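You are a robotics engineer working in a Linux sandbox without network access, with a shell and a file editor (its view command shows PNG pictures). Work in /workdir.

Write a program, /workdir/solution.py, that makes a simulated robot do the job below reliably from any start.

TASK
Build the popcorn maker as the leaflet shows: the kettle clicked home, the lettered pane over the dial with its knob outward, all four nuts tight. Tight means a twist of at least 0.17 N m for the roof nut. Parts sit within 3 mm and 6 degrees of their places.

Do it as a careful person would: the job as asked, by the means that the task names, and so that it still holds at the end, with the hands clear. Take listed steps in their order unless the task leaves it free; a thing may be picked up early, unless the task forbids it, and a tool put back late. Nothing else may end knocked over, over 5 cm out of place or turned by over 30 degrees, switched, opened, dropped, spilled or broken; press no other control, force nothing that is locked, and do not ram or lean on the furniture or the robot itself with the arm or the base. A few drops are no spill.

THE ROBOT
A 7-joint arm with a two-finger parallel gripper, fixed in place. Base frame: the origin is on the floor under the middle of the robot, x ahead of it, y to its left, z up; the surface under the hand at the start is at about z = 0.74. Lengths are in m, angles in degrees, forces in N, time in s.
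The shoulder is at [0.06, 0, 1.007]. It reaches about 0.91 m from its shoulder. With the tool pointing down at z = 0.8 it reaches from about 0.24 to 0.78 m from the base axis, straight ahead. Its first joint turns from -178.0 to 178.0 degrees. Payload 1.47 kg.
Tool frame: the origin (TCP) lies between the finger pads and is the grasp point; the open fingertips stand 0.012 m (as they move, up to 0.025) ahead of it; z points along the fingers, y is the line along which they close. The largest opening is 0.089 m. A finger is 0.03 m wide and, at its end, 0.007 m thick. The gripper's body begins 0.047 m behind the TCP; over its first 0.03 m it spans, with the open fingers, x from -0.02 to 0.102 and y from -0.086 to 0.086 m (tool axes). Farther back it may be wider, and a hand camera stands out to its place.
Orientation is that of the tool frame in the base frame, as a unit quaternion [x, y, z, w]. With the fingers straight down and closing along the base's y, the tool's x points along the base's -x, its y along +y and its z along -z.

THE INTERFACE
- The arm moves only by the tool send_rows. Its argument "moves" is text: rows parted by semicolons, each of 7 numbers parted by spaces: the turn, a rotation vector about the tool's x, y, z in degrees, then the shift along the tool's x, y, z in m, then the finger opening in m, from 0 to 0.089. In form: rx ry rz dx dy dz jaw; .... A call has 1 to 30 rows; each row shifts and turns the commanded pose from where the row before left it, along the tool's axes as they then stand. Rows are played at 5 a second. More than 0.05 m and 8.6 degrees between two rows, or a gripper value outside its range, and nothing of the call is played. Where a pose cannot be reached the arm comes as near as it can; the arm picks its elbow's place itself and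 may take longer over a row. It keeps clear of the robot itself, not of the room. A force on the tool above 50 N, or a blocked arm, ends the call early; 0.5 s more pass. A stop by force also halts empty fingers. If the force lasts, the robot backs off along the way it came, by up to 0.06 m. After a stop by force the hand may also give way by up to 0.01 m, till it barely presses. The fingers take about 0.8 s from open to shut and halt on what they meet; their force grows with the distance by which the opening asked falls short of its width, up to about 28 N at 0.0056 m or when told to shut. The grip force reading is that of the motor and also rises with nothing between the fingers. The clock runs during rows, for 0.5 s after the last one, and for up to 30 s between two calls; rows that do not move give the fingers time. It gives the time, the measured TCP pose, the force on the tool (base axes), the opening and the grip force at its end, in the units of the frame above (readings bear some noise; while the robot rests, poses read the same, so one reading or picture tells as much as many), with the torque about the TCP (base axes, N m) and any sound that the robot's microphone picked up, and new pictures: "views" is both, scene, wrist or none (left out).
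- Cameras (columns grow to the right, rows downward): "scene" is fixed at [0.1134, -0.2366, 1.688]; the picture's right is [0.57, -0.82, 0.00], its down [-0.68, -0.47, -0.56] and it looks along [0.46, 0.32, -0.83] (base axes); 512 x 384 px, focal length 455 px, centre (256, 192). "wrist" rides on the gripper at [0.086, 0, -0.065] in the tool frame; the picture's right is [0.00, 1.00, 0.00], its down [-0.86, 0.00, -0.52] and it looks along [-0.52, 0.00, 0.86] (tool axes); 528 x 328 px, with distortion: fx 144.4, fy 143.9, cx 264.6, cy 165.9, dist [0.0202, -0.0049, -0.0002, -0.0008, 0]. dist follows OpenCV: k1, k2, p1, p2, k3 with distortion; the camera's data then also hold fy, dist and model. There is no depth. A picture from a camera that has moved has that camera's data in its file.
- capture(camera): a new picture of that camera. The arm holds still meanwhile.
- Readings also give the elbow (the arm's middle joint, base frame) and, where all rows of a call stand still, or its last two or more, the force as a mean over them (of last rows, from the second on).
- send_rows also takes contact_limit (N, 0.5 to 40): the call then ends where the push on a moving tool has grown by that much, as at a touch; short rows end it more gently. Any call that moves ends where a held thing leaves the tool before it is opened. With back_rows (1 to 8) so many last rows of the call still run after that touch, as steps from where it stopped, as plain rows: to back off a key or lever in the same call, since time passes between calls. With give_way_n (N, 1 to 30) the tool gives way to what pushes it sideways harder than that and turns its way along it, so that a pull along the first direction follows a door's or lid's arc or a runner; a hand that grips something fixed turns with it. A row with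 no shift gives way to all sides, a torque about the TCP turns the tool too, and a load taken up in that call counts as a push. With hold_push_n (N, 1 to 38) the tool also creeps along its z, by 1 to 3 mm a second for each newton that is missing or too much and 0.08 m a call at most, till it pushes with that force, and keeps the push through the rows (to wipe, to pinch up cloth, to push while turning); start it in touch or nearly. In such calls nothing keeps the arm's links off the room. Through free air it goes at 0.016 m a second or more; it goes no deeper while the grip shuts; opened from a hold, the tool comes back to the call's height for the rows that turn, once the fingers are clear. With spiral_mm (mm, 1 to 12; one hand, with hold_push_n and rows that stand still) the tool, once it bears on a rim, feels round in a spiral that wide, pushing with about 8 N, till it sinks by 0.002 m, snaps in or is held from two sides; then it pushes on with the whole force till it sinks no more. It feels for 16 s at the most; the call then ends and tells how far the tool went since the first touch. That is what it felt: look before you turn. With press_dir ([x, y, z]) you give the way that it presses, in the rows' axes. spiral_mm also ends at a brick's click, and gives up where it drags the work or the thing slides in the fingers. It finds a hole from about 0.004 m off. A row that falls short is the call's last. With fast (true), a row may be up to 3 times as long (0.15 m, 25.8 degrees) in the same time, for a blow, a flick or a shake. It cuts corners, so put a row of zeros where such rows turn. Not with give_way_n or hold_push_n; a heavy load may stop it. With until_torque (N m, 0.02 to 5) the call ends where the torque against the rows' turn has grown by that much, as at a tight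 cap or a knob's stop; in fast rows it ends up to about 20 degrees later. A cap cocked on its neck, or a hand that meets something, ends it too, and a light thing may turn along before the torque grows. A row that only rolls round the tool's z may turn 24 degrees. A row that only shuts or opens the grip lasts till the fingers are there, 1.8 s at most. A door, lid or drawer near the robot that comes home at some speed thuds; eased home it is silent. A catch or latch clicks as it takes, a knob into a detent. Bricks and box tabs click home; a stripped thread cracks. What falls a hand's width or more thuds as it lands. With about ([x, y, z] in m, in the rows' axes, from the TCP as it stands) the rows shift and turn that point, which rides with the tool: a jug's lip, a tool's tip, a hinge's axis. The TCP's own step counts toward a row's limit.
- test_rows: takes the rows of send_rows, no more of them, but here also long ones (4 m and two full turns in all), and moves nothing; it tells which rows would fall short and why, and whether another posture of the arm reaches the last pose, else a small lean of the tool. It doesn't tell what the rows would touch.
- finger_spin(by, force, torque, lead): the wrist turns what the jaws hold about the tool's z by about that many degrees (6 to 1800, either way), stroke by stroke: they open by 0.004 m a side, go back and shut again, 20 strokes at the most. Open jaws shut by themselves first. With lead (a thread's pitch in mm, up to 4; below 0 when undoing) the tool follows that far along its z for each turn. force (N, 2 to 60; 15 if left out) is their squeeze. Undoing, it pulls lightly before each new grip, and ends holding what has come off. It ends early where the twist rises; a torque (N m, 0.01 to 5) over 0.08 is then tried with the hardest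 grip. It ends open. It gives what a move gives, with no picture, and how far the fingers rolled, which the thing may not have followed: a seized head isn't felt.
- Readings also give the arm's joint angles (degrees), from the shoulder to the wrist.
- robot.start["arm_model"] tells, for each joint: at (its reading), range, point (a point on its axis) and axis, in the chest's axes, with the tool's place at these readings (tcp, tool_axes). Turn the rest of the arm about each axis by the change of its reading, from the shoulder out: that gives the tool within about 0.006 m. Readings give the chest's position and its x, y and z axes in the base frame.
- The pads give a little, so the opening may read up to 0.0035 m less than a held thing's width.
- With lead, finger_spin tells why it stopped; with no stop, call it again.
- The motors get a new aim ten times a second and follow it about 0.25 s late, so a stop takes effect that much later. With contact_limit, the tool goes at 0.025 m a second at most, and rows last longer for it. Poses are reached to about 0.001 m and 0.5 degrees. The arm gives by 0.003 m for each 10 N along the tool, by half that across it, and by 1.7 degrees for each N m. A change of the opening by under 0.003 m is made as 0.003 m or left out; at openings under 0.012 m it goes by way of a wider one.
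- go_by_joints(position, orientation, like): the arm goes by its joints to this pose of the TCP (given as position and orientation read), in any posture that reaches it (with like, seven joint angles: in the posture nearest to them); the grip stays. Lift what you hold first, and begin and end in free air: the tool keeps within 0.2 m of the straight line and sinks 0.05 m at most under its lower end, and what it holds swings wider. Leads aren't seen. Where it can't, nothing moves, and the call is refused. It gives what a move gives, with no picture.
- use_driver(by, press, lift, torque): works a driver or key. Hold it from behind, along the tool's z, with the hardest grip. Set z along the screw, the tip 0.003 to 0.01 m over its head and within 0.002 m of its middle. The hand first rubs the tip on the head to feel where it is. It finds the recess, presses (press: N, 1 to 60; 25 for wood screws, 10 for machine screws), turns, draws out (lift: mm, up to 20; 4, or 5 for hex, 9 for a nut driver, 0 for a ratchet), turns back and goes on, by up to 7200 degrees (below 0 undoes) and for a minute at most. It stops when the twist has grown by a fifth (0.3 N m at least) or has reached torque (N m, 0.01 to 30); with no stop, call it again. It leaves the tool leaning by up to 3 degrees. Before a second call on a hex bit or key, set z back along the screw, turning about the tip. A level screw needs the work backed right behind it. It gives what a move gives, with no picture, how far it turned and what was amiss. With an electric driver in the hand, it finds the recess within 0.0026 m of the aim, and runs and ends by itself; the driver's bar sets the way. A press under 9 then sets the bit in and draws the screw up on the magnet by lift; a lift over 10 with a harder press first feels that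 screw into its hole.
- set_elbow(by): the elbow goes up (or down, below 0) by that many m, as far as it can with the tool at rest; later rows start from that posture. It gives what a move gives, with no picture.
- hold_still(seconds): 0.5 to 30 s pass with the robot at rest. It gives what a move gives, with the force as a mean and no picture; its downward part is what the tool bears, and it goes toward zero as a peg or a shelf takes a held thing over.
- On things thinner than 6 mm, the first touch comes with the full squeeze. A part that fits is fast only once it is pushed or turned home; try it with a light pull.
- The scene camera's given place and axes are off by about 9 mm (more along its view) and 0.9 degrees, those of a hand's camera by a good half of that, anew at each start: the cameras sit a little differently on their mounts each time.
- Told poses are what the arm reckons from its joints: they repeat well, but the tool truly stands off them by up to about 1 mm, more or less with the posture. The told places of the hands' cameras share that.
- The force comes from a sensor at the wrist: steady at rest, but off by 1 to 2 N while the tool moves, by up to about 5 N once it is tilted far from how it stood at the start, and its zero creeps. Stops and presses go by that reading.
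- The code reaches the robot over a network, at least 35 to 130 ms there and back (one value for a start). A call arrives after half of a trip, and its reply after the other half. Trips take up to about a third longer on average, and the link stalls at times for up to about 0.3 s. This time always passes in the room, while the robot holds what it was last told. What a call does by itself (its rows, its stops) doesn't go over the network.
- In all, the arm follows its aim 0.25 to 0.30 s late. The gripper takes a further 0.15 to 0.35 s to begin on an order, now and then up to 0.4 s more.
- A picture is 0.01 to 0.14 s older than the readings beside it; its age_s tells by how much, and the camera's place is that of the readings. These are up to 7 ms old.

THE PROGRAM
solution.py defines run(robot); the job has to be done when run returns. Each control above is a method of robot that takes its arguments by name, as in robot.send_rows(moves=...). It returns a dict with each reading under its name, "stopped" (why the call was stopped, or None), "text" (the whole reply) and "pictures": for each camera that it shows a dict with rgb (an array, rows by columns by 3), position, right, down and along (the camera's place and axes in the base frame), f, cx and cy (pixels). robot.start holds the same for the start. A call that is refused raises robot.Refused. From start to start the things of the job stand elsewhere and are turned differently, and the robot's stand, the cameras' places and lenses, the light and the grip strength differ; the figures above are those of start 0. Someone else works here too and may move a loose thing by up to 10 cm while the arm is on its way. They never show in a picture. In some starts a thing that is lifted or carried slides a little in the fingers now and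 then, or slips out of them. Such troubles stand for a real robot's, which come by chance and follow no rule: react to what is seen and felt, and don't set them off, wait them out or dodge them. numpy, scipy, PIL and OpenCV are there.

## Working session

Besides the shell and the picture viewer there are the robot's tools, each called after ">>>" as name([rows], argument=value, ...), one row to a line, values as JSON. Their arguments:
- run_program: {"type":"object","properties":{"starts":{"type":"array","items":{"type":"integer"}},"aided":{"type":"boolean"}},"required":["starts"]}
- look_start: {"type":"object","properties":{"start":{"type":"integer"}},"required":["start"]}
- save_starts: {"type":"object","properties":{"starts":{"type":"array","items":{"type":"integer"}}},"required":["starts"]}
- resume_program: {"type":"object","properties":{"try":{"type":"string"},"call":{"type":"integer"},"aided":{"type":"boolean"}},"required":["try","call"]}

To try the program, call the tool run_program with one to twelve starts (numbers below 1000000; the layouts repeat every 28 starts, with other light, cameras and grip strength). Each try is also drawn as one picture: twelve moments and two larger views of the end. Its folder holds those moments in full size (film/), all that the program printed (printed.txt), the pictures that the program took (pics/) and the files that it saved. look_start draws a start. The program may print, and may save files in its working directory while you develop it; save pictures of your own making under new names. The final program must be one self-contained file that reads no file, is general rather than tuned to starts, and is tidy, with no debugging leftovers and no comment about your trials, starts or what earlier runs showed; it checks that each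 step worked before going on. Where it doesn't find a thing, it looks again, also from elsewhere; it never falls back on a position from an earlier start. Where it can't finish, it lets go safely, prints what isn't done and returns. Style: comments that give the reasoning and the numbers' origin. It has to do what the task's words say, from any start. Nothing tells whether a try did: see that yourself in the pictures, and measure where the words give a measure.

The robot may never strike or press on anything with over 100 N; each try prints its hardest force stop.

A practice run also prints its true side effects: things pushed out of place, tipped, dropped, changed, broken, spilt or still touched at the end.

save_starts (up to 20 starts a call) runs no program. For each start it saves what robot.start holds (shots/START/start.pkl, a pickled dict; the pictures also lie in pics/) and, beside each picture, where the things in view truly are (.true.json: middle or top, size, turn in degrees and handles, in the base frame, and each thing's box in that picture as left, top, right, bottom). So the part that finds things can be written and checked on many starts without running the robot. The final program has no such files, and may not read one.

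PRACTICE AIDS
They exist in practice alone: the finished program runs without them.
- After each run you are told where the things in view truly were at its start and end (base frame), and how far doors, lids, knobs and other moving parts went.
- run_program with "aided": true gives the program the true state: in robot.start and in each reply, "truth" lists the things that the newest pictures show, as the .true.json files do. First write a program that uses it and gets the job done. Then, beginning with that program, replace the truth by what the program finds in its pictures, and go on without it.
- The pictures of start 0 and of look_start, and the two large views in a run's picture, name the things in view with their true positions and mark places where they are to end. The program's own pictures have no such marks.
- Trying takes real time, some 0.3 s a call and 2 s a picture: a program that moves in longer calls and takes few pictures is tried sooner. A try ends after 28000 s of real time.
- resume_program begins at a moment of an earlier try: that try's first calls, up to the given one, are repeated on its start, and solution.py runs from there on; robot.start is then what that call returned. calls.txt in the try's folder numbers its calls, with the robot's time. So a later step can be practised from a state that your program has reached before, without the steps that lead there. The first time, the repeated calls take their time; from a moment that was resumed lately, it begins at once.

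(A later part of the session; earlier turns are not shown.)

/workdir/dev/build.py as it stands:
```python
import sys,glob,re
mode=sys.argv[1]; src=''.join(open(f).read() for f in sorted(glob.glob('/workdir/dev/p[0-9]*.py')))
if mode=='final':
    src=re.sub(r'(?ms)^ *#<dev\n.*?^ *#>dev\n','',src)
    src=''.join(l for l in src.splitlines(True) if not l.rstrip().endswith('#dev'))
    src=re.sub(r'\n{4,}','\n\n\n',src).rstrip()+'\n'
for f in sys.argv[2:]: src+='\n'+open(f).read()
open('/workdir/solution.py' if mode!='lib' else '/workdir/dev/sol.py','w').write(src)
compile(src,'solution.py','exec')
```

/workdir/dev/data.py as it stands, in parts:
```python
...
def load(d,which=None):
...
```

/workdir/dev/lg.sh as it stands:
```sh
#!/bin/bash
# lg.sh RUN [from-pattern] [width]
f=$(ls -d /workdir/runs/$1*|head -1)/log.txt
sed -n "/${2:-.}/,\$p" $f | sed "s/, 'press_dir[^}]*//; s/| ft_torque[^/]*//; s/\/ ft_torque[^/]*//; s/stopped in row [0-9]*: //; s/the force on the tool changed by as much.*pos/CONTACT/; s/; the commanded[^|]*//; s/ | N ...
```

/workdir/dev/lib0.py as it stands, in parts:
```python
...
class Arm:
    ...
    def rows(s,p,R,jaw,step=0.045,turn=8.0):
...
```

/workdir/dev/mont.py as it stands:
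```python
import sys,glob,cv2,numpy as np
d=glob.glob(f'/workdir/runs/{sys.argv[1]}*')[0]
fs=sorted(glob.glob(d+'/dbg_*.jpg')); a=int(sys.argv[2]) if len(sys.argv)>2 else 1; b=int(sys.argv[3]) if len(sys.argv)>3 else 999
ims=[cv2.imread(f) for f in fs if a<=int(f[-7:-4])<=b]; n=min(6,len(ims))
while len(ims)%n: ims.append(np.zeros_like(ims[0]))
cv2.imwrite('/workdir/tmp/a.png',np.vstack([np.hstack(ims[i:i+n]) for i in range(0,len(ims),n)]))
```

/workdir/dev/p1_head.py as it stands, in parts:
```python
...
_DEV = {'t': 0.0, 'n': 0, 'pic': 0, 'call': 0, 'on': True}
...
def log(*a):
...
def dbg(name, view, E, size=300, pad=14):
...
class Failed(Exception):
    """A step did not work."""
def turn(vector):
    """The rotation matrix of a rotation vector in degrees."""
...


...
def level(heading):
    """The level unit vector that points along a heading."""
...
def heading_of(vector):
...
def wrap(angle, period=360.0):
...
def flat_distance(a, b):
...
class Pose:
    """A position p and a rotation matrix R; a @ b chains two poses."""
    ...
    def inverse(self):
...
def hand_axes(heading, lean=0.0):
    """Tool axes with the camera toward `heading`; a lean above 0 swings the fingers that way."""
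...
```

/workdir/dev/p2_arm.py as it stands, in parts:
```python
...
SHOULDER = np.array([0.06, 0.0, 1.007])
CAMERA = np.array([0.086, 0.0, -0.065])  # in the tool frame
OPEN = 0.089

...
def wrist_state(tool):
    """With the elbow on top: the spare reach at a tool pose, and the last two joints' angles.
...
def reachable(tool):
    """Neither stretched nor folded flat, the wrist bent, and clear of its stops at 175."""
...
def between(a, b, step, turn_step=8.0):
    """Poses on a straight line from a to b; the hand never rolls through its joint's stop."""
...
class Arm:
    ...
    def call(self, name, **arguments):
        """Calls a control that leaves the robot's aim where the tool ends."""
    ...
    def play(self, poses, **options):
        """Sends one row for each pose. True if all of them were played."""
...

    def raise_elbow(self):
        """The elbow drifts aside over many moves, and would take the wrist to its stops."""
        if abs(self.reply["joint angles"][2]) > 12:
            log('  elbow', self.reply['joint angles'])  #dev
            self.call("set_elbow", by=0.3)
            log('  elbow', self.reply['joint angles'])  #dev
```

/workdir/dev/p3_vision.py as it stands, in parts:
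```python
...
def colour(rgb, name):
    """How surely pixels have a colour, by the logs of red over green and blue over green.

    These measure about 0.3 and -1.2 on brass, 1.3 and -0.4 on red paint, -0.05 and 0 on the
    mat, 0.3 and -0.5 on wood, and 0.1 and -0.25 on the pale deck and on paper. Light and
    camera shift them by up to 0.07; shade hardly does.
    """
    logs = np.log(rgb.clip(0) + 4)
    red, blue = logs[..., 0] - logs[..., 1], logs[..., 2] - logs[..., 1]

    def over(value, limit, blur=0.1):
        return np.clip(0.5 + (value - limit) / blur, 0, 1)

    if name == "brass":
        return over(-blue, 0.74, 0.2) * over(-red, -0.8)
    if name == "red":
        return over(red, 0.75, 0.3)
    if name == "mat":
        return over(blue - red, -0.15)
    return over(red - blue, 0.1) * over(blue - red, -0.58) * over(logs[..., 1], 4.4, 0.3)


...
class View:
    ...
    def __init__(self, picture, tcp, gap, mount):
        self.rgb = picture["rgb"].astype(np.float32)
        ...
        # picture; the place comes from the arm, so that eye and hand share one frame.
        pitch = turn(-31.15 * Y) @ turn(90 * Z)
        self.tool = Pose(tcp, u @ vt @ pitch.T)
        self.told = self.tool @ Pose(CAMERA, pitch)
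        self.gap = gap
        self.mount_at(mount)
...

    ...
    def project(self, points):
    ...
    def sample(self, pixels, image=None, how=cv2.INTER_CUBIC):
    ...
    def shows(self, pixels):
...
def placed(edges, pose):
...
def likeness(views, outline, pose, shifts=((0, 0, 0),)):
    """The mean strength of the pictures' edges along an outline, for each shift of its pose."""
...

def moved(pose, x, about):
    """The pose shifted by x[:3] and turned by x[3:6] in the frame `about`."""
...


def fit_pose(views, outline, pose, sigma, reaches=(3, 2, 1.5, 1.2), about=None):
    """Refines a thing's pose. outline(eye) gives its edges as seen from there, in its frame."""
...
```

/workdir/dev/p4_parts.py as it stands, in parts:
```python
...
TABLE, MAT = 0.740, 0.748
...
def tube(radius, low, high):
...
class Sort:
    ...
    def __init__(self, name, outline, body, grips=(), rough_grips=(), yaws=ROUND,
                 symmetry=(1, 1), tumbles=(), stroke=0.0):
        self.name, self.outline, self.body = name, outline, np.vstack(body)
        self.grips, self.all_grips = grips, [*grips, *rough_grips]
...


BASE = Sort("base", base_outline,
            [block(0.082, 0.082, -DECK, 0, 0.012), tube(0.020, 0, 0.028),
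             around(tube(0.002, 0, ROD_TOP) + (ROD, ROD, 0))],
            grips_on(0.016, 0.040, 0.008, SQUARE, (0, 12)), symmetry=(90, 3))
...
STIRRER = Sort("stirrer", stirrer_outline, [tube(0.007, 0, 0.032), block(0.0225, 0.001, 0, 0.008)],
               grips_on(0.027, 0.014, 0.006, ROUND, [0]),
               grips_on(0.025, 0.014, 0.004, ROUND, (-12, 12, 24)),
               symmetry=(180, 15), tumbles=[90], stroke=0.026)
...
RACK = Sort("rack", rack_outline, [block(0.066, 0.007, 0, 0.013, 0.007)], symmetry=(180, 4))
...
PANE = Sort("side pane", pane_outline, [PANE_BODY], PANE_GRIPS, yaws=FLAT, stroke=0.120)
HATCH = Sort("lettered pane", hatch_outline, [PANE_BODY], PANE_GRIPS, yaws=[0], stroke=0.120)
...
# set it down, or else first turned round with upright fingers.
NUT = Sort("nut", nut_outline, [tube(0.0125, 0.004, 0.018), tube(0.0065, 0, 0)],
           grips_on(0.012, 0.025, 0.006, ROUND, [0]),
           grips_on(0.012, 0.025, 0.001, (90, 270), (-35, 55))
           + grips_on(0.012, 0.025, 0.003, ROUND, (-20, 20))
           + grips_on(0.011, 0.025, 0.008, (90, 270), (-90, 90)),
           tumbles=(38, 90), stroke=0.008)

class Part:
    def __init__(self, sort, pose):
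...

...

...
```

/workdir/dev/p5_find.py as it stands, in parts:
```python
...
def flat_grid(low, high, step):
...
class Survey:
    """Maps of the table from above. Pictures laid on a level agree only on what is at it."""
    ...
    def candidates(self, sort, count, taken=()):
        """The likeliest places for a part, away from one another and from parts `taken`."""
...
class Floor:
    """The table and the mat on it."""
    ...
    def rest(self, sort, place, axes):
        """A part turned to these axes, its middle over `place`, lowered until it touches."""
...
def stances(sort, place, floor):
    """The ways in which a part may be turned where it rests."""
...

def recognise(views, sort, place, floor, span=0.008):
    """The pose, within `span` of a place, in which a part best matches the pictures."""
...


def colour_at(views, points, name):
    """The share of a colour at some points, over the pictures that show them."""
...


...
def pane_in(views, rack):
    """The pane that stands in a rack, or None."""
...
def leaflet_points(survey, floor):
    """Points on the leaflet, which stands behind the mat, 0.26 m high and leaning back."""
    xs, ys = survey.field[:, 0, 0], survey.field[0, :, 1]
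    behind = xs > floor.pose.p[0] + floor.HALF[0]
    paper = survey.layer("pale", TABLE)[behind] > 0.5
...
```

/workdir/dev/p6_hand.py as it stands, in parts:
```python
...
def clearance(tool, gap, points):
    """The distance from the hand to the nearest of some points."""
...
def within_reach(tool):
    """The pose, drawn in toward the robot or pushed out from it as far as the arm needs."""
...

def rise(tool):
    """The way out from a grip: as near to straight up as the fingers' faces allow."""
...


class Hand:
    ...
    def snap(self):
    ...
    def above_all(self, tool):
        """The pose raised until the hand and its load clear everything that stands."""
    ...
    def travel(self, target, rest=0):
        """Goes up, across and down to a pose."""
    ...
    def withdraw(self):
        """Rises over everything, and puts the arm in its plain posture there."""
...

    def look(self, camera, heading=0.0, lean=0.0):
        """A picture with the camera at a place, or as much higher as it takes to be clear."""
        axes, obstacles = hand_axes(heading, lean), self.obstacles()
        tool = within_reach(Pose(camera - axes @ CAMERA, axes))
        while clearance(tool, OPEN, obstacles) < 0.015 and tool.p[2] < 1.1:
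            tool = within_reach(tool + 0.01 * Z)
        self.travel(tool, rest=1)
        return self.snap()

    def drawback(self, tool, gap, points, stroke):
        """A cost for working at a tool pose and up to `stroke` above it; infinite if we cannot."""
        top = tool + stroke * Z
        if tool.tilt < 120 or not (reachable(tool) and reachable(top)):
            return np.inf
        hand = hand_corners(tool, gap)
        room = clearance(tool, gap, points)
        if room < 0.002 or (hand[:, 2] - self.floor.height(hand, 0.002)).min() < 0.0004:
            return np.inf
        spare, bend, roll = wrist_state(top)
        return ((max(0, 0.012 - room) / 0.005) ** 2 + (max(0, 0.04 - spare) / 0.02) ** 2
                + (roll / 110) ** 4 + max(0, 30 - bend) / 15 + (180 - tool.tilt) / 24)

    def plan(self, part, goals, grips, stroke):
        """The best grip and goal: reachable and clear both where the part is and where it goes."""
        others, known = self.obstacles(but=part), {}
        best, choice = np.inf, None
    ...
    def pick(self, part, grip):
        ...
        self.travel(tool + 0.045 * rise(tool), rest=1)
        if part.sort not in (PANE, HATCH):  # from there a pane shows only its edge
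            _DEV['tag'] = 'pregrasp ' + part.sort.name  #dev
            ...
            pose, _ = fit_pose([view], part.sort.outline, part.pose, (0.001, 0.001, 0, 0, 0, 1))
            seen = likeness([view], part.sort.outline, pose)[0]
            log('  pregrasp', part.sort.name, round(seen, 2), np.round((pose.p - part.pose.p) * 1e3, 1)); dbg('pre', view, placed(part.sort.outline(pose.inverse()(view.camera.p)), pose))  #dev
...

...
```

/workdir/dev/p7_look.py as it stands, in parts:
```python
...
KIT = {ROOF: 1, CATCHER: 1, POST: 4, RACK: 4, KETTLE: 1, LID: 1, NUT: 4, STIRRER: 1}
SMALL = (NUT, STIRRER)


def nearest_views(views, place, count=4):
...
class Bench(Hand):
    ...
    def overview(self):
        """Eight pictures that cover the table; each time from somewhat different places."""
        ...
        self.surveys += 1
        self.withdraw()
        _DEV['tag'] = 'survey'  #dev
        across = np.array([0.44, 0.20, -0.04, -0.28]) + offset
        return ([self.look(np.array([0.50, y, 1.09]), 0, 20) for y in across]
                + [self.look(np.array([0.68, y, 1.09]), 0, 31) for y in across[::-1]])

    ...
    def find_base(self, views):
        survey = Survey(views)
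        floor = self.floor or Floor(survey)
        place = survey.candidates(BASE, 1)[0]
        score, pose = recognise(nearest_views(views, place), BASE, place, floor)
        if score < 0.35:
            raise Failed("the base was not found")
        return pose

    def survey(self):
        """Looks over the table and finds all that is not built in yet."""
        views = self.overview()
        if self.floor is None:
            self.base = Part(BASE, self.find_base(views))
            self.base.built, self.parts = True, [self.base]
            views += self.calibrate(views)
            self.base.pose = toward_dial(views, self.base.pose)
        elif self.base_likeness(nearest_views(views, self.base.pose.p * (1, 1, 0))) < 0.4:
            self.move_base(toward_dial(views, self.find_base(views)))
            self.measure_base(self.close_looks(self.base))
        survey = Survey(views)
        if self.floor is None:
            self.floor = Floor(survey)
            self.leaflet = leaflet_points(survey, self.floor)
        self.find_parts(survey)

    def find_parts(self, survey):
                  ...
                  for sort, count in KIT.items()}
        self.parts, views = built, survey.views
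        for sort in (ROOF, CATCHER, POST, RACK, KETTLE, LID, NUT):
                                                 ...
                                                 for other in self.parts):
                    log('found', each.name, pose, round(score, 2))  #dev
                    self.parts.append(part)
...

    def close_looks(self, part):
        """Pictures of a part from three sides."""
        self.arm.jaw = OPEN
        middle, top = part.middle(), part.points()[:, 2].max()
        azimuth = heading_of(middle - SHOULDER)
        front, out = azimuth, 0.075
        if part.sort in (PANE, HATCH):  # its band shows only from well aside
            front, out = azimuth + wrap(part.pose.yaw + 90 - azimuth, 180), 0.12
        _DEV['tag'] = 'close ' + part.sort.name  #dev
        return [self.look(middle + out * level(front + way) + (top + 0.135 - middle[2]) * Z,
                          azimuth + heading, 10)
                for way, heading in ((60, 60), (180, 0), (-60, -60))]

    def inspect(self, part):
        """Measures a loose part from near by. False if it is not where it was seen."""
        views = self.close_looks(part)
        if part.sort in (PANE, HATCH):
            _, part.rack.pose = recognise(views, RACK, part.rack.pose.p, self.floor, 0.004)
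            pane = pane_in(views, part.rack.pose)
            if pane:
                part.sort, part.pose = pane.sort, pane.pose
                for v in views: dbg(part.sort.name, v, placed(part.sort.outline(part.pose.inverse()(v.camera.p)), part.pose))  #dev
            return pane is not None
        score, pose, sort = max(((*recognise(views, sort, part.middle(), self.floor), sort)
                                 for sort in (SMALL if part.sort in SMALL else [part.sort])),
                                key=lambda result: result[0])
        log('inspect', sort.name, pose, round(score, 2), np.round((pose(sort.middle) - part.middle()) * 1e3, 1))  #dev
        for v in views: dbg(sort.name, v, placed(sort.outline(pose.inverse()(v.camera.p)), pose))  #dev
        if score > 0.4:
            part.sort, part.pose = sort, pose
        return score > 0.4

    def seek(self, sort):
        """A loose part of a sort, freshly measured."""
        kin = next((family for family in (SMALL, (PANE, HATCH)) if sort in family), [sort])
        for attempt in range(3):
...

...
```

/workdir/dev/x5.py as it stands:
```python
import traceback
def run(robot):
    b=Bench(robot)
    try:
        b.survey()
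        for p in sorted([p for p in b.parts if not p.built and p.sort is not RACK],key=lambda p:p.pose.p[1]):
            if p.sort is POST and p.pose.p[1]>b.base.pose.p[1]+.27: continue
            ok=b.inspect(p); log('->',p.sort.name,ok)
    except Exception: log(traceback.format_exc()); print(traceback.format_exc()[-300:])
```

>>> run_program(starts=[118], aided=true)

```text
start 118: the program ran to its end; ended at 7 s after 5 calls; force stops 0; side effects: none; picture: runs/018_start118/film.png
truly, at the start (base frame, m): popcorn maker base middle [0.664, -0.06, 0.839], turned -90.0 degrees; popcorn catcher middle [0.71, 0.114, 0.76], turned -176.0 degrees; kernel stirrer middle [0.337, -0.147, 0.756], turned -79.0 degrees; kettle lid middle [0.567, -0.259, 0.759], turned -101.0 degrees; corner post middle [0.523, 0.325, 0.81], turned -90.0 degrees; corner post middle [0.523, 0.255, 0.81], turned -90.0 degrees; corner post middle [0.523, 0.185, 0.81], turned -90.0 degrees; corner post middle [0.523, 0.115, 0.81], turned -90.0 degrees; side pane middle [0.726, -0.38, 0.807], turned -90.0 degrees; side pane middle [0.661, -0.38, 0.807], turned -90.0 degrees; side pane middle [0.596, -0.38, 0.807], turned -90.0 degrees; hatch pane middle [0.525, -0.38, 0.807], turned -90.0 degrees; popcorn maker roof middle [0.668, 0.275, 0.767], turned -90.0 degrees; popping kettle middle [0.701, -0.186, 0.772], turned 84.0 degrees; roof nut middle [0.459, -0.026, 0.753], turned -93.0 degrees; roof nut middle [0.464, -0.169, 0.752], turned -87.0 degrees
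truly, at the end (base frame, m): popcorn maker base middle [0.664, -0.06, 0.839], turned -90.0 degrees; popcorn catcher middle [0.71, 0.114, 0.76], turned -176.0 degrees; kernel stirrer middle [0.337, -0.147, 0.756], turned -79.0 degrees; corner post middle [0.523, 0.325, 0.81], turned -90.0 degrees; corner post middle [0.523, 0.255, 0.81], turned -90.0 degrees; corner post middle [0.523, 0.185, 0.81], turned -90.0 degrees; corner post middle [0.523, 0.115, 0.81], turned -90.0 degrees; popcorn maker roof middle [0.668, 0.275, 0.767], turned -90.0 degrees; popping kettle middle [0.701, -0.186, 0.772], turned 84.0 degrees; roof nut middle [0.459, -0.026, 0.753], turned -93.0 degrees; roof nut middle [0.464, -0.169, 0.752], turned -87.0 degrees; roof nut middle [0.485, 0.056, 0.757], turned 110.0 degrees; roof nut middle [0.442, -0.078, 0.749], turned 160.0 degrees; popcorn maker board middle [0.623, -0.06, 0.756], turned -90.0 degrees
^^^^^
  File "solution.py", line 1097, in travel
    self.arm.go(*up[1:], *across[:-1], *down, rest=rest)
    ~~~~~~~~~~~^^^^^^^^^^^^^^^^^^^^^^^^^^^^^^^^^^^^^^^^^
  File "solution.py", line 287, in go
    raise Failed("the arm does not reach a pose")
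<run_path>.Failed: the arm does not reach a pose
```

```bash
cd /workdir && bash dev/lg.sh 018 | head -12; cat runs/018*/calls.txt | cut -c1-300
```

```text
[1s c1 p0]   elbow [71.4, -50.4, -50.5, 121.4, -36.6, 94.9, -150.0]
[2s c2 p0] set_elbow {'by': 0.3} <0.4131 -0.0410 1.0642 yaw 179.9 tilt 180.0> gap 0.0888 F [0.1 0.2 0.1] / out of reach, approached as far as the arm can: row 1
[2s c2 p0]   elbow [32.2, -28.8, -30.2, 123.9, -14.2, 81.7, -172.6]
[6s c3 p0]   rows 25 {} off [ -15.6 -258.    34.6] <0.4258 0.1820 1.0341 yaw -96.4 tilt 170.8> gap 0.0888 F [0.1 0.1 0.4] / out of reach, approached as far as the arm can: row 12 (row 12: joint 7 at its end (1 is at the shoulder);
[6s c3 p0]   missed <0.4414 0.4400 0.9995 yaw 0.0 tilt 160.0> [-0.0156 -0.258   0.0346] [ 24.5019   8.2972 -93.4809] [164.5, -106.9, -28.8, 119.3, -90.4, 151.7, -175.5]
[6s c4 p0]   rows 14 {} off [ -15.4 -258.2   35.1] <0.4260 0.1818 1.0346 yaw -96.5 tilt 170.7> gap 0.0888 F [0.  0.1 0.5] / out of reach, approached as far as the arm can: row 1 (row 1: joint 7 at its end (1 is at the shoulder); s
[6s c4 p0]   missed <0.4414 0.4400 0.9995 yaw 0.0 tilt 160.0> [-0.0154 -0.2582  0.0351] [ 24.5208   8.1535 -93.5531] [164.4, -106.8, -28.9, 119.2, -90.4, 151.6, -175.5]
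[7s c5 p0]   rows 14 {} off [ -15.4 -258.2   35. ] <0.4260 0.1818 1.0345 yaw -96.5 tilt 170.7> gap 0.0888 F [0.  0.1 0.4] / out of reach, approached as far as the arm can: row 1 (row 1: joint 7 at its end (1 is at the shoulder); s
[7s c5 p0]   missed <0.4414 0.4400 0.9995 yaw 0.0 tilt 160.0> [-0.0154 -0.2582  0.035 ] [ 24.5208   8.1535 -93.5531] [164.4, -106.8, -28.9, 119.2, -90.4, 151.6, -175.5]
[7s c5 p0] Traceback (most recent call last):
  File "solution.py", line 1429, in run
    b.survey()
1 0.8 s send_rows
2 2.3 s set_elbow
3 5.5 s send_rows
4 6.4 s send_rows
5 7.2 s send_rows
```

```bash
cd /workdir && python3 - <<'E'
s=open('dev/p2_arm.py').read()
s=s.replace('''    def raise_elbow(self):''','''    def untwist(self, tool):
        """Goes to a pose high in free air, in the plain posture with the elbow on top."""
        _, bend, roll = wrist_state(tool)
        like = [heading_of(tool.p - SHOULDER), -10, 0, 120, 0, bend, roll]
        self.call("go_by_joints", position=tool.p.tolist(),
                  orientation=Rotation.from_matrix(tool.R).as_quat().tolist(),
                  like=[float(angle) for angle in like])

    def raise_elbow(self):''')
open('dev/p2_arm.py','w').write(s)
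s=open('dev/p7_look.py').read()
s=s.replace('''        self.withdraw()
        _DEV['tag'] = 'survey'  #dev
''','''        _DEV['tag'] = 'survey'  #dev
''').replace('''        views = self.overview()
''','''        self.start_afresh()
        views = self.overview()
''')
open('dev/p7_look.py','w').write(s)
s=open('dev/p6_hand.py').read()
s=s.replace('''    def look(self, camera''','''    def start_afresh(self):
        """Unwinds the arm. Going by joints may sink the tool by 0.05 m, so it rises first."""
        safe = self.above_all(self.arm.aim + -0.05 * Z) + 0.05 * Z
        if safe.p[2] > self.arm.aim.p[2] + 0.001:
            self.arm.play(between(self.arm.aim, self.above_all(self.arm.aim), 0.04))
            self.arm.play(between(self.arm.aim, within_reach(safe), 0.04))
        self.arm.untwist(Pose((0.46, 0.2, max(1.04, safe.p[2])), hand_axes(0, 10)))

    def look(self, camera''')
open('dev/p6_hand.py','w').write(s)
E
python3 dev/build.py dev dev/x5.py
```

```text
(no output)
```

>>> run_program(starts=[118], aided=true)

```text
start 118: the program ran to its end; ended at 267 s after 117 calls; force stops 0; side effects: none; picture: runs/019_start118/film.png
truly, at the start (base frame, m): popcorn maker base middle [0.664, -0.06, 0.839], turned -90.0 degrees; popcorn catcher middle [0.71, 0.114, 0.76], turned -176.0 degrees; kernel stirrer middle [0.337, -0.147, 0.756], turned -79.0 degrees; kettle lid middle [0.567, -0.259, 0.759], turned -101.0 degrees; corner post middle [0.523, 0.325, 0.81], turned -90.0 degrees; corner post middle [0.523, 0.255, 0.81], turned -90.0 degrees; corner post middle [0.523, 0.185, 0.81], turned -90.0 degrees; corner post middle [0.523, 0.115, 0.81], turned -90.0 degrees; side pane middle [0.726, -0.38, 0.807], turned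 -90.0 degrees; side pane middle [0.661, -0.38, 0.807], turned -90.0 degrees; side pane middle [0.596, -0.38, 0.807], turned -90.0 degrees; hatch pane middle [0.525, -0.38, 0.807], turned -90.0 degrees; popcorn maker roof middle [0.668, 0.275, 0.767], turned -90.0 degrees; popping kettle middle [0.701, -0.186, 0.772], turned 84.0 degrees; roof nut middle [0.459, -0.026, 0.753], turned -93.0 degrees; roof nut middle [0.464, -0.169, 0.752], turned -87.0 degrees
truly, at the end (base frame, m): popcorn maker base middle [0.664, -0.06, 0.839], turned -90.0 degrees; popcorn catcher middle [0.71, 0.114, 0.76], turned -176.0 degrees; kernel stirrer middle [0.337, -0.147, 0.756], turned -79.0 degrees; kettle lid middle [0.567, -0.259, 0.759], turned -101.0 degrees; corner post middle [0.523, 0.325, 0.81], turned -90.0 degrees; corner post middle [0.523, 0.255, 0.81], turned -90.0 degrees; corner post middle [0.523, 0.185, 0.81], turned -90.0 degrees; corner post middle [0.523, 0.115, 0.81], turned -90.0 degrees; side pane middle [0.726, -0.38, 0.807], turned -90.0 degrees; side pane middle [0.661, -0.38, 0.807], turned -90.0 degrees; side pane middle [0.596, -0.38, 0.807], turned -90.0 degrees; hatch pane middle [0.525, -0.38, 0.807], turned -90.0 degrees; popcorn maker roof middle [0.668, 0.275, 0.767], turned -90.0 degrees; popping kettle middle [0.701, -0.186, 0.772], turned 84.0 degrees; roof nut middle [0.459, -0.026, 0.753], turned -93.0 degrees; roof nut middle [0.464, -0.169, 0.752], turned -87.0 degrees
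```

```bash
cd /workdir; bash dev/lg.sh 019 . 150 | grep -v "cand\|rec " | cut -d']' -f2- | head -90; tail -1 runs/019*/calls.txt
```

```text
 go_by_joints {'position': [0.46, 0.2, 1.0645], 'orientation': [0.9961946980917454, 0.0, 0.08715574274765815, 0.0], 'like': [26.565051177077
 cal <0.6687 -0.0600 0.7980 yaw 89.6 tilt 0.0> [ 0.0047 -0.0026 -0.0001 -0.172   0.4536  0.3561] 0.9839
   dial [1.  0.  1.  0.6]
   leaflet 0.7640 -0.0400 0.7000
 found roof <0.6685 0.2747 0.7480 yaw 89.4 tilt 0.0> 0.7500
 found catcher <0.7122 0.1134 0.7480 yaw 3.4 tilt 0.0> 0.9200
 found post <0.5249 0.1153 0.7480 yaw -0.9 tilt 0.0> 0.5700
 found post <0.5249 0.3252 0.7480 yaw 87.5 tilt 0.0> 0.4900
 found post <0.5248 0.2558 0.7480 yaw 90.9 tilt 0.0> 0.4800
 found post <0.5238 0.1858 0.7480 yaw 7.4 tilt 0.0> 0.4000
 found rack <0.5973 -0.3818 0.7480 yaw 88.5 tilt 0.0> 0.7700
 found rack <0.5312 -0.3814 0.7480 yaw 89.2 tilt 0.0> 0.7300
 found rack <0.6637 -0.3827 0.7480 yaw 89.7 tilt 0.0> 0.7300
 found rack <0.7276 -0.3839 0.7480 yaw 88.0 tilt 0.0> 0.5600
 found kettle <0.7006 -0.1857 0.7480 yaw 0.0 tilt 0.0> 0.6300
 found lid <0.5671 -0.2573 0.7480 yaw 0.0 tilt 0.0> 0.7400
 found nut <0.4877 0.0572 0.7470 yaw 0.2 tilt 4.3> 0.7100
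 found nut <0.4431 -0.0767 0.7400 yaw 0.0 tilt 0.0> 0.6900
 found nut <0.4620 -0.1678 0.7400 yaw 0.0 tilt 0.0> 0.4700
 found nut <0.5230 0.6625 0.7524 yaw -82.0 tilt 90.0> 0.4600
 found nut <0.4572 -0.0245 0.7400 yaw -0.0 tilt 0.0> 0.4600
    pane <0.5974 -0.3768 0.7488 yaw 89.3 tilt 1.4> [0.26, 0.0] [0.04 0.1 ]
    pane <0.5312 -0.3759 0.7488 yaw 89.2 tilt 3.8> [0.0, 0.0] [0.01 0.  ]
    pane <0.6637 -0.3785 0.7488 yaw 89.5 tilt 5.3> [0.35, 0.0] [0. 0.]
    pane <0.7278 -0.3790 0.7488 yaw 90.1 tilt 3.1> [0.0, 0.0] [0.   0.14]
    pane <0.7286 -0.3820 0.7488 yaw 89.3 tilt 3.5> [0.21, 0.0] [0. 0.]
 -> side pane True
    pane <0.5335 -0.3840 0.7488 yaw 89.5 tilt 1.3> [0.0, 0.05] [0. 0.]
 -> side pane False
    pane <0.6636 -0.3824 0.7488 yaw 89.7 tilt 2.4> [0.24, 0.0] [0. 0.]
 -> side pane True
    pane <0.5984 -0.3856 0.7488 yaw 89.4 tilt 0.9> [0.49, 0.06] [0.  0.1]
 -> side pane True
 inspect lid <0.5676 -0.2600 0.7480 yaw 0.0 tilt 0.0> 0.7500 [ 0.5 -2.7  0. ]
 -> lid True
 inspect kettle <0.7015 -0.1864 0.7480 yaw 0.0 tilt 0.0> 0.5800 [ 0.9 -0.8  0. ]
 -> kettle True
 inspect nut <0.4516 -0.1707 0.7524 yaw 93.4 tilt 90.0> 0.4500 [-1.3 -2.6  3.4]
 -> nut True
 inspect nut <0.4423 -0.0784 0.7400 yaw 0.0 tilt 0.0> 0.8000 [-0.8 -1.7  0. ]
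 -> nut True
 inspect nut <0.4682 -0.0277 0.7524 yaw -92.7 tilt 90.0> 0.5000 [ 2.1 -2.6  3.4]
 -> nut True
 inspect nut <0.4859 0.0559 0.7480 yaw 0.0 tilt 0.0> 0.6800 [-1.2 -1.1  1.1]
 -> nut True
 inspect catcher <0.7105 0.1140 0.7480 yaw 3.4 tilt 0.0> 0.9300 [-1.7  0.6  0. ]
 -> catcher True
 inspect post <0.5239 0.1143 0.7480 yaw 0.2 tilt 0.0> 0.6800 [-1. -1.  0.]
 -> post True
 inspect post <0.5236 0.1851 0.7480 yaw -0.4 tilt 0.0> 0.6400 [-0.2 -0.6  0. ]
 -> post True
 inspect roof <0.6688 0.2750 0.7480 yaw 89.6 tilt 0.0> 0.8500 [0.3 0.3 0. ]
 -> roof True
 inspect nut <0.5190 0.6630 0.7524 yaw -86.8 tilt 90.0> 0.3900 [-4.1  1.2  0. ]
 -> nut False
117 266.6 s capture
```

```bash
cd /workdir && python3 - <<'E'
s=open('/workdir/dev/mont.py').read()
s=s.replace("ims=[cv2.imread(f) for f","ims=[cv2.resize(cv2.imread(f),(250,250),interpolation=cv2.INTER_AREA) for f")
open('/workdir/dev/mont.py','w').write(s)
E
python3 dev/mont.py 019 1 30
```

```text
(no output)
```

View /workdir/tmp/a.png

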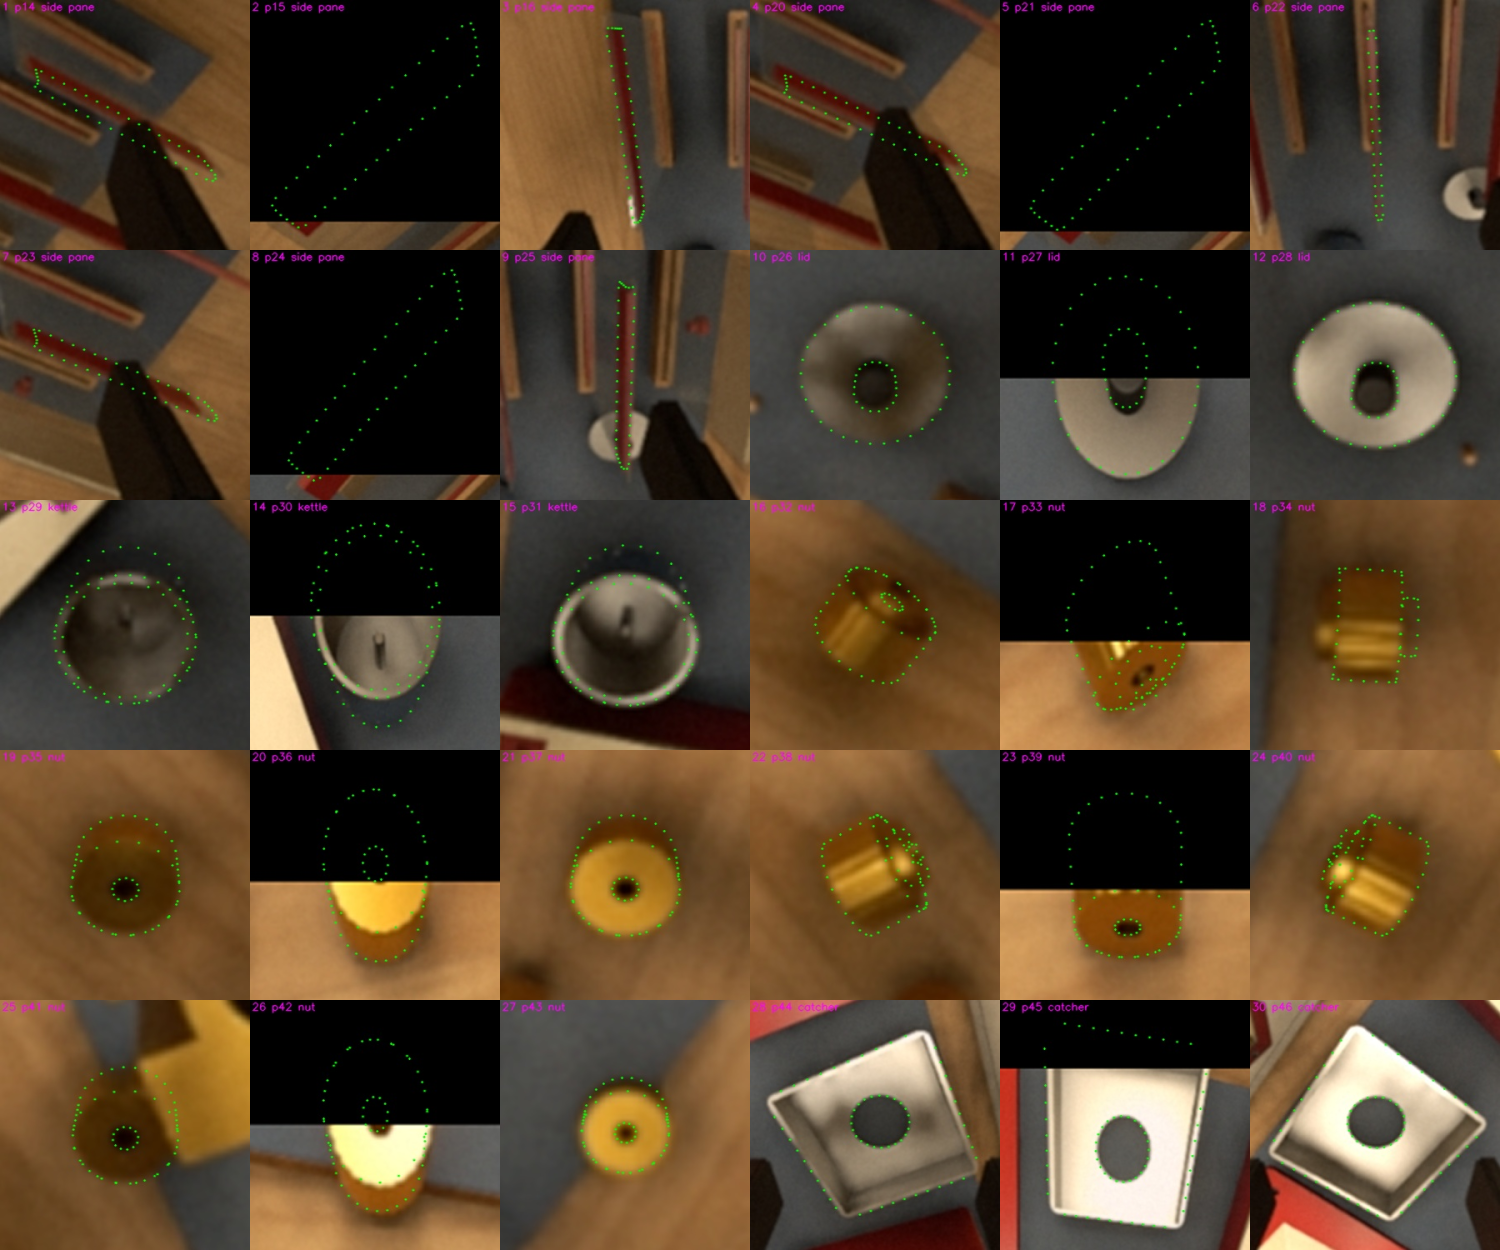

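```bash
cd /workdir && python3 - <<'E'
s=open('dev/p2_arm.py').read()
s=s.replace('''CAMERA = np.array([0.086, 0.0, -0.065])  # in the tool frame
''','''CAMERA = Pose((0.086, 0.0, -0.065), turn(-31.15 * Y) @ turn(90 * Z))  # in the tool frame
''')
open('dev/p2_arm.py','w').write(s)
s=open('dev/p3_vision.py').read()
s=s.replace('''        pitch = turn(-31.15 * Y) @ turn(90 * Z)
        self.tool = Pose(tcp, u @ vt @ pitch.T)
        self.told = self.tool @ Pose(CAMERA, pitch)
''','''        self.tool = Pose(tcp, u @ vt @ CAMERA.R.T)
        self.told = self.tool @ CAMERA
''')
s=s.replace('''def moved(pose, x, about):''','''def overlap(views, pieces, pose, name):
    """How well the shadow of some convex pieces covers a patch of one colour, from 0 to 1."""
    both = either = 1e-6
    for view in views:
        hulls = [view.project(pose(piece)) for piece in pieces]
        low, high = np.vstack(hulls).min(0), np.vstack(hulls).max(0)
        cell = (high - low).max() / 32
        corner = (low + high) / 2 - 24 * cell
        shadow = np.zeros((48, 48), np.uint8)
        for hull in hulls:
            points = np.round((hull - corner) / cell * 16).astype(np.int32)
            cv2.fillConvexPoly(shadow, cv2.convexHull(points), 1, shift=4)
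        pixels = corner + cell * np.dstack(np.meshgrid(np.arange(48), np.arange(48)))
        patch, shown = colour(view.sample(pixels), name), view.shows(pixels)
        both += (patch * shadow)[shown].sum()
        either += np.maximum(patch, shadow)[shown].sum()
    return both / either


def moved(pose, x, about):''')
open('dev/p3_vision.py','w').write(s)
s=open('dev/p4_parts.py').read()
s=s.replace("self.name, self.outline, self.body = name, outline, np.vstack(body)","self.name, self.outline, self.pieces, self.body = name, outline, body, np.vstack(body)")
s=s.replace("tube(0.0065, 0, 0)]","tube(0.0065, 0, 0.004)]").replace('''class Part:''','''SMALL = (NUT, STIRRER)  # both of brass, and alike from afar
PANES = (PANE, HATCH)


class Part:''')
open('dev/p4_parts.py','w').write(s)
s=open('dev/p5_find.py').read()
a=s.index('def recognise'); b=s.index('def colour_at')
s=s[:a]+'''def resemblance(views, sort, pose):
    """From 0 to 1. Glints hide the shape of small brass parts, so their colour counts too."""
    edges = likeness(views, sort.outline, pose)[0]
    return (edges + overlap(views, sort.pieces, pose, "brass")) / 2 if sort in SMALL else edges


def recognise(views, sorts, place, floor, span=0.008):
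    """The part, within `span` of a place, that best matches the pictures, and how well."""
    shifts = flat_grid((-span, -span), (span, span), 0.002).reshape(-1, 3)
    guesses, results = [], []
    for sort in sorts:
        for axes in stances(sort, place, floor):
            scores = likeness(views, sort.outline, floor.rest(sort, place, axes), shifts)
            pose = floor.rest(sort, place + shifts[scores.argmax()], axes)
            guesses.append((resemblance(views, sort, pose), sort, pose))
    for _, sort, pose in sorted(guesses, key=lambda guess: -guess[0])[:5]:
        steady = pose.tilt < 1 or 89 < pose.tilt < 91
        sigma = (0.002, 0.002, 0, 0, 0, 5) if steady else (0.002, 0.002, 0.002, 4, 4, 5)
        pose, _ = fit_pose(views, sort.outline, pose, sigma, about=Pose(pose(sort.middle)))
        # A free tilt always fits a little better, so it has to earn its place.
        results.append((resemblance(views, sort, pose) - (0 if steady else 0.02), Part(sort, pose)))
    log('   rec', [(p.sort.name[:3], round(float(s), 2), round(p.pose.tilt), round(p.pose.yaw)) for s, p in results])  #dev
    return max(results, key=lambda result: result[0])


'''+s[b:]
s=s.replace("behind = xs > floor.pose.p[0] + floor.HALF[0]","behind = xs > floor.pose.p[0] + floor.HALF[0] + 0.008")
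open('dev/p5_find.py','w').write(s)

s=open('dev/p6_hand.py').read()
a=s.index('    def look(self'); b=s.index('    def drawback')
s=s[:a]+'''    def look(self, camera, heading=0.0, lean=0.0):
        """A picture with the camera at a place, or as much higher as it takes to be clear."""
        tool, obstacles = viewpoint(camera, heading, lean), self.obstacles()
        while clearance(tool, OPEN, obstacles) < 0.015 and tool.p[2] < 1.1:
            tool = within_reach(tool + 0.01 * Z)
        self.travel(tool, rest=1)
        return self.snap()

    def look_at(self, points, camera):
        """A picture from a place, with the hand turned so that it shows the points well."""
        def cost(choice):
            tool = viewpoint(camera, *choice)
            lens = tool @ CAMERA
            x, y, z = lens.inverse()(points).T
            # The part of the picture that is sharp and lies above the fingers.
            inside = (np.abs(x) < 1.3 * z) & (-0.9 * z < y) & (y < 0.12 * z)
            return (10 * (not reachable(tool)) - 5 * inside.mean() + choice[1] / 60
                    + 30 * flat_distance(lens.p, camera) + np.abs(x / z).mean() / 2
                    + abs(wrap(choice[0] - self.arm.aim.yaw)) / 360)

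        azimuth = heading_of(camera - SHOULDER)
        choices = itertools.product(azimuth + np.arange(-120, 121, 30), (0, 15, 30))
        return self.look(camera, *min(choices, key=cost))

'''+s[b:]
s=s.replace('''def rise(tool):''','''def viewpoint(camera, heading, lean):
    axes = hand_axes(heading, lean)
    return within_reach(Pose(camera - axes @ CAMERA.p, axes))


def rise(tool):''').replace("not in (PANE, HATCH)","not in PANES").replace("seen = likeness([view], part.sort.outline, pose)[0]","seen = resemblance([view], part.sort, pose)")
open('dev/p6_hand.py','w').write(s)

s=open('dev/p7_look.py').read()
s=s.replace("SMALL = (NUT, STIRRER)\n","")
s=s.replace("[0.50, y, 1.09]), 0, 20)","[0.50, y, 1.09]), 0, 8)").replace("[0.68, y, 1.09]), 0, 31)","[0.69, y, 1.09]), 0, 25)")
s=s.replace('''        score, pose = recognise(nearest_views(views, place), BASE, place, floor)
''','''        score, base = recognise(nearest_views(views, place), [BASE], place, floor)
''').replace('''            raise Failed("the base was not found")
        return pose''','''            raise Failed("the base was not found")
        return base.pose''')
s=s.replace('''        survey = Survey(views)
        if self.floor is None:
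            self.floor = Floor(survey)
            self.leaflet = leaflet_points(survey, self.floor)
        self.find_parts(survey)

    def find_parts(self, survey):
''','''        if self.floor is None:
            self.floor = Floor(Survey(views))
            self.leaflet = leaflet_points(self.maps(views), self.floor)
        self.find_parts(views)

    def maps(self, views):
        """Maps that end 0.1 m beside the mat: farther out are other people's things."""
        reach = np.array([0.0, self.floor.HALF[1] + 0.1])
        middle = self.floor.pose.p[:2]
        return Survey(views, middle - reach - (0.38, 0), middle + reach + (0.28, 0))

    def find_parts(self, views):
''').replace("self.parts, views = built, survey.views","self.parts, survey = built, self.maps(views)").replace('''                survey = Survey(views)
            count, found = sum(wanted[each] for each in sorts), []
            for place in survey.candidates(sort, 2 * count + 1, self.parts) if count else []:
                near = nearest_views(views, place)
                found.append(max(((*recognise(near, each, place, self.floor), each)
                                  for each in sorts), key=lambda result: result[0]))
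            found.sort(key=lambda result: -result[0])
            for score, pose, each in found:
                part = Part(each, pose)
''','''                survey = self.maps(views)
            count = sum(wanted[each] for each in sorts)
            places = survey.candidates(sort, count + 3, self.parts) if count else []
            found = [recognise(nearest_views(views, place), sorts, place, self.floor)
                     for place in places]
            for score, part in sorted(found, key=lambda result: -result[0]):
''').replace("log('found', each.name, pose,","log('found', part.sort.name, part.pose,")
a=s.index('    def close_looks'); b=s.index('    def seek')
s=s[:a]+'''    def close_looks(self, part):
        """Pictures of a part from three sides."""
        self.arm.jaw = OPEN
        self.withdraw()
        points = part.points()
        over = part.middle() * (1, 1, 0) + (points[:, 2].max() + 0.135) * Z
        azimuth = heading_of(over - SHOULDER)
        offsets = [0.07 * level(azimuth + way) for way in (60, -60, 180)]
        if part.sort in PANES:  # only its band shows well, and only from in front or behind
            points = points[points[:, 2] > points[:, 2].max() - 0.03]
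            back = azimuth + wrap(part.pose.yaw + 90 - azimuth, 180)
            offsets = [0.08 * level(back + way) for way in (0, -160, 160)]
        _DEV['tag'] = 'close ' + part.sort.name  #dev
        return [self.look_at(points, over + offset) for offset in offsets]

    def inspect(self, part):
        """Measures a loose part from near by. False if it is not where it was seen."""
        views = self.close_looks(part)
        if part.sort in PANES:
            part.rack.pose = recognise(views, [RACK], part.rack.pose.p, self.floor)[1].pose
            seen = pane_in(views, part.rack.pose)
        else:
            sorts = SMALL if part.sort in SMALL else [part.sort]
            score, seen = recognise(views, sorts, part.middle(), self.floor)
            log('inspect', seen.sort.name, seen.pose, round(score, 2), np.round((seen.middle() - part.middle()) * 1e3, 1))  #dev
            seen = seen if score > 0.4 else None
        if seen:
            part.sort, part.pose = seen.sort, seen.pose
        for v in views: dbg(part.sort.name, v, placed(part.sort.outline(part.pose.inverse()(v.camera.p)), part.pose))  #dev
        return seen is not None

'''+s[b:]
s=s.replace("(SMALL, (PANE, HATCH))","(SMALL, PANES)")
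open('dev/p7_look.py','w').write(s)
E
python3 dev/build.py lib && python3 dev/build.py dev dev/x5.py && cat > tmp/m7.py <<'E'
import sys,time; sys.path.insert(0,'/workdir/dev')
from data import *
vs=load('019',range(32,44)); fl=Floor.__new__(Floor); fl.pose=Pose((.622,-.06,MAT))
for k,p in enumerate([(.459,-.169),(.442,-.078),(.459,-.026),(.485,.056)]):
    s,pt=recognise(vs[3*k:3*k+3],SMALL,np.array([*p,0]),fl)
E
python3 tmp/m7.py
```

```text
   rec [('nut', 0.46, 32, -14), ('nut', 0.46, 37, 149), ('nut', 0.46, 37, 178), ('nut', 0.46, 37, -167), ('nut', 0.49, 90, 96)]
   rec [('nut', 0.8, 0, 0), ('nut', 0.62, 32, 15), ('nut', 0.61, 32, 148), ('nut', 0.63, 33, 139), ('nut', 0.61, 43, 124)]
   rec [('nut', 0.62, 37, 151), ('nut', 0.58, 34, 13), ('nut', 0.52, 36, 135), ('nut', 0.6, 0, 0), ('nut', 0.57, 36, 166)]
   rec [('nut', 0.66, 0, 0), ('nut', 0.63, 5, 0), ('nut', 0.63, 5, 0), ('nut', 0.57, 20, 0), ('nut', 0.56, 34, 148)]
```

```bash
cd /workdir && cat > tmp/m8.py <<'E'
import sys,time; sys.path.insert(0,'/workdir/dev')
from data import *
vs=load('019',range(32,44)); rows=[[],[],[]]
for k,p in enumerate([(.459,-.169),(.442,-.078),(.459,-.026),(.485,.056)]):
    for v in (vs[3*k],vs[3*k+2]):
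        c=v.project([(*p,.752)])[0]; px=c+np.dstack(np.meshgrid(np.arange(180),np.arange(180)))/3-30
        rgb=v.sample(px); L=np.log(rgb.clip(0)+4)
        rows[0].append(rgb[...,::-1]); rows[1].append(np.stack([colour(rgb,'brass')*255]*3,-1))
        rows[2].append(cv2.applyColorMap(np.clip((L[...,1]-L[...,2])/2*255,0,255).astype(np.uint8),cv2.COLORMAP_JET))
cv2.imwrite('tmp/a.png',np.vstack([np.hstack(r).clip(0,255).astype(np.uint8) for r in rows]))
E
python3 tmp/m8.py
```

```text
(no output)
```

View /workdir/tmp/a.png

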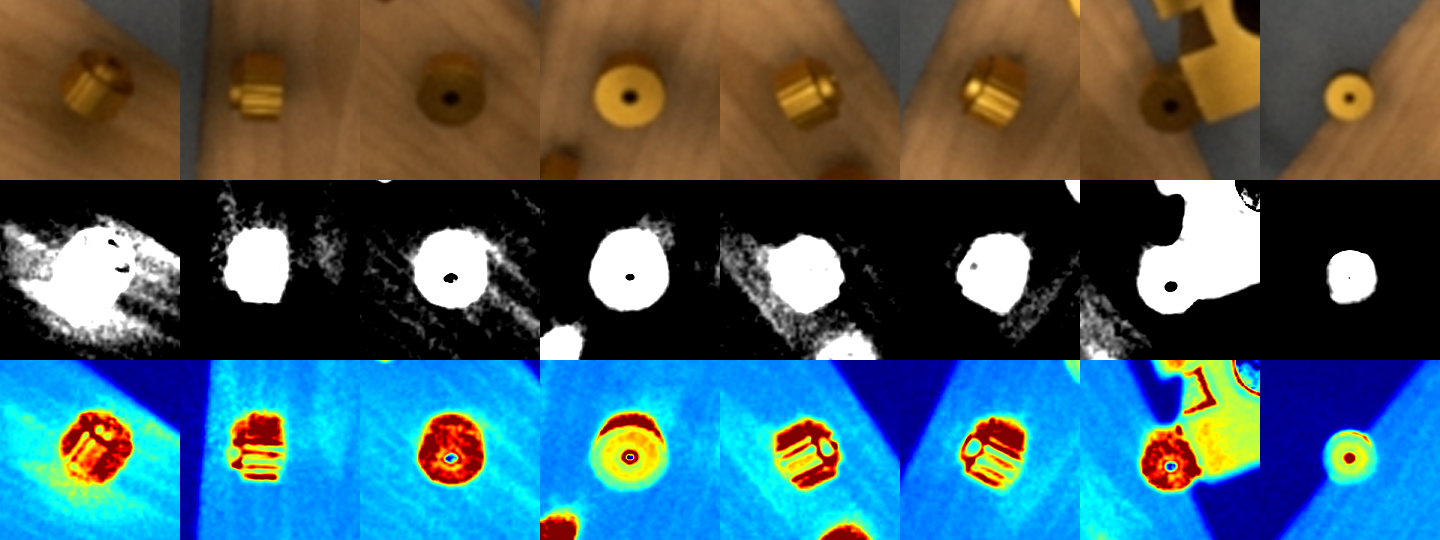

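```bash
cd /workdir && python3 - <<'E'
s=open('dev/p3_vision.py').read()
s=s.replace('''        return over(-blue, 0.74, 0.2) * over(-red, -0.8)
''','''        # Wood in deep shade is as yellow as bright brass, but dark brass is yellower still.
        return over(-blue, np.interp(rgb[..., 1], (50, 150), (1.2, 0.72)), 0.2) * over(-red, -0.9)
''')
open('dev/p3_vision.py','w').write(s)
E
python3 dev/build.py lib; python3 tmp/m7.py; python3 tmp/m8.py
```

```text
   rec [('nut', 0.61, 90, 96), ('nut', 0.63, 90, -89), ('nut', 0.63, 90, -80), ('nut', 0.54, 36, 135), ('nut', 0.53, 39, 120)]
   rec [('nut', 0.83, 0, 0), ('nut', 0.68, 32, 15), ('nut', 0.67, 32, 148), ('nut', 0.68, 33, 139), ('nut', 0.65, 43, 124)]
   rec [('nut', 0.64, 37, 151), ('nut', 0.67, 90, -94), ('nut', 0.6, 34, 13), ('nut', 0.59, 36, 166), ('nut', 0.55, 36, 135)]
   rec [('nut', 0.65, 0, 0), ('nut', 0.63, 5, 0), ('nut', 0.62, 5, 0), ('nut', 0.58, 20, 0), ('nut', 0.54, 34, 148)]
```

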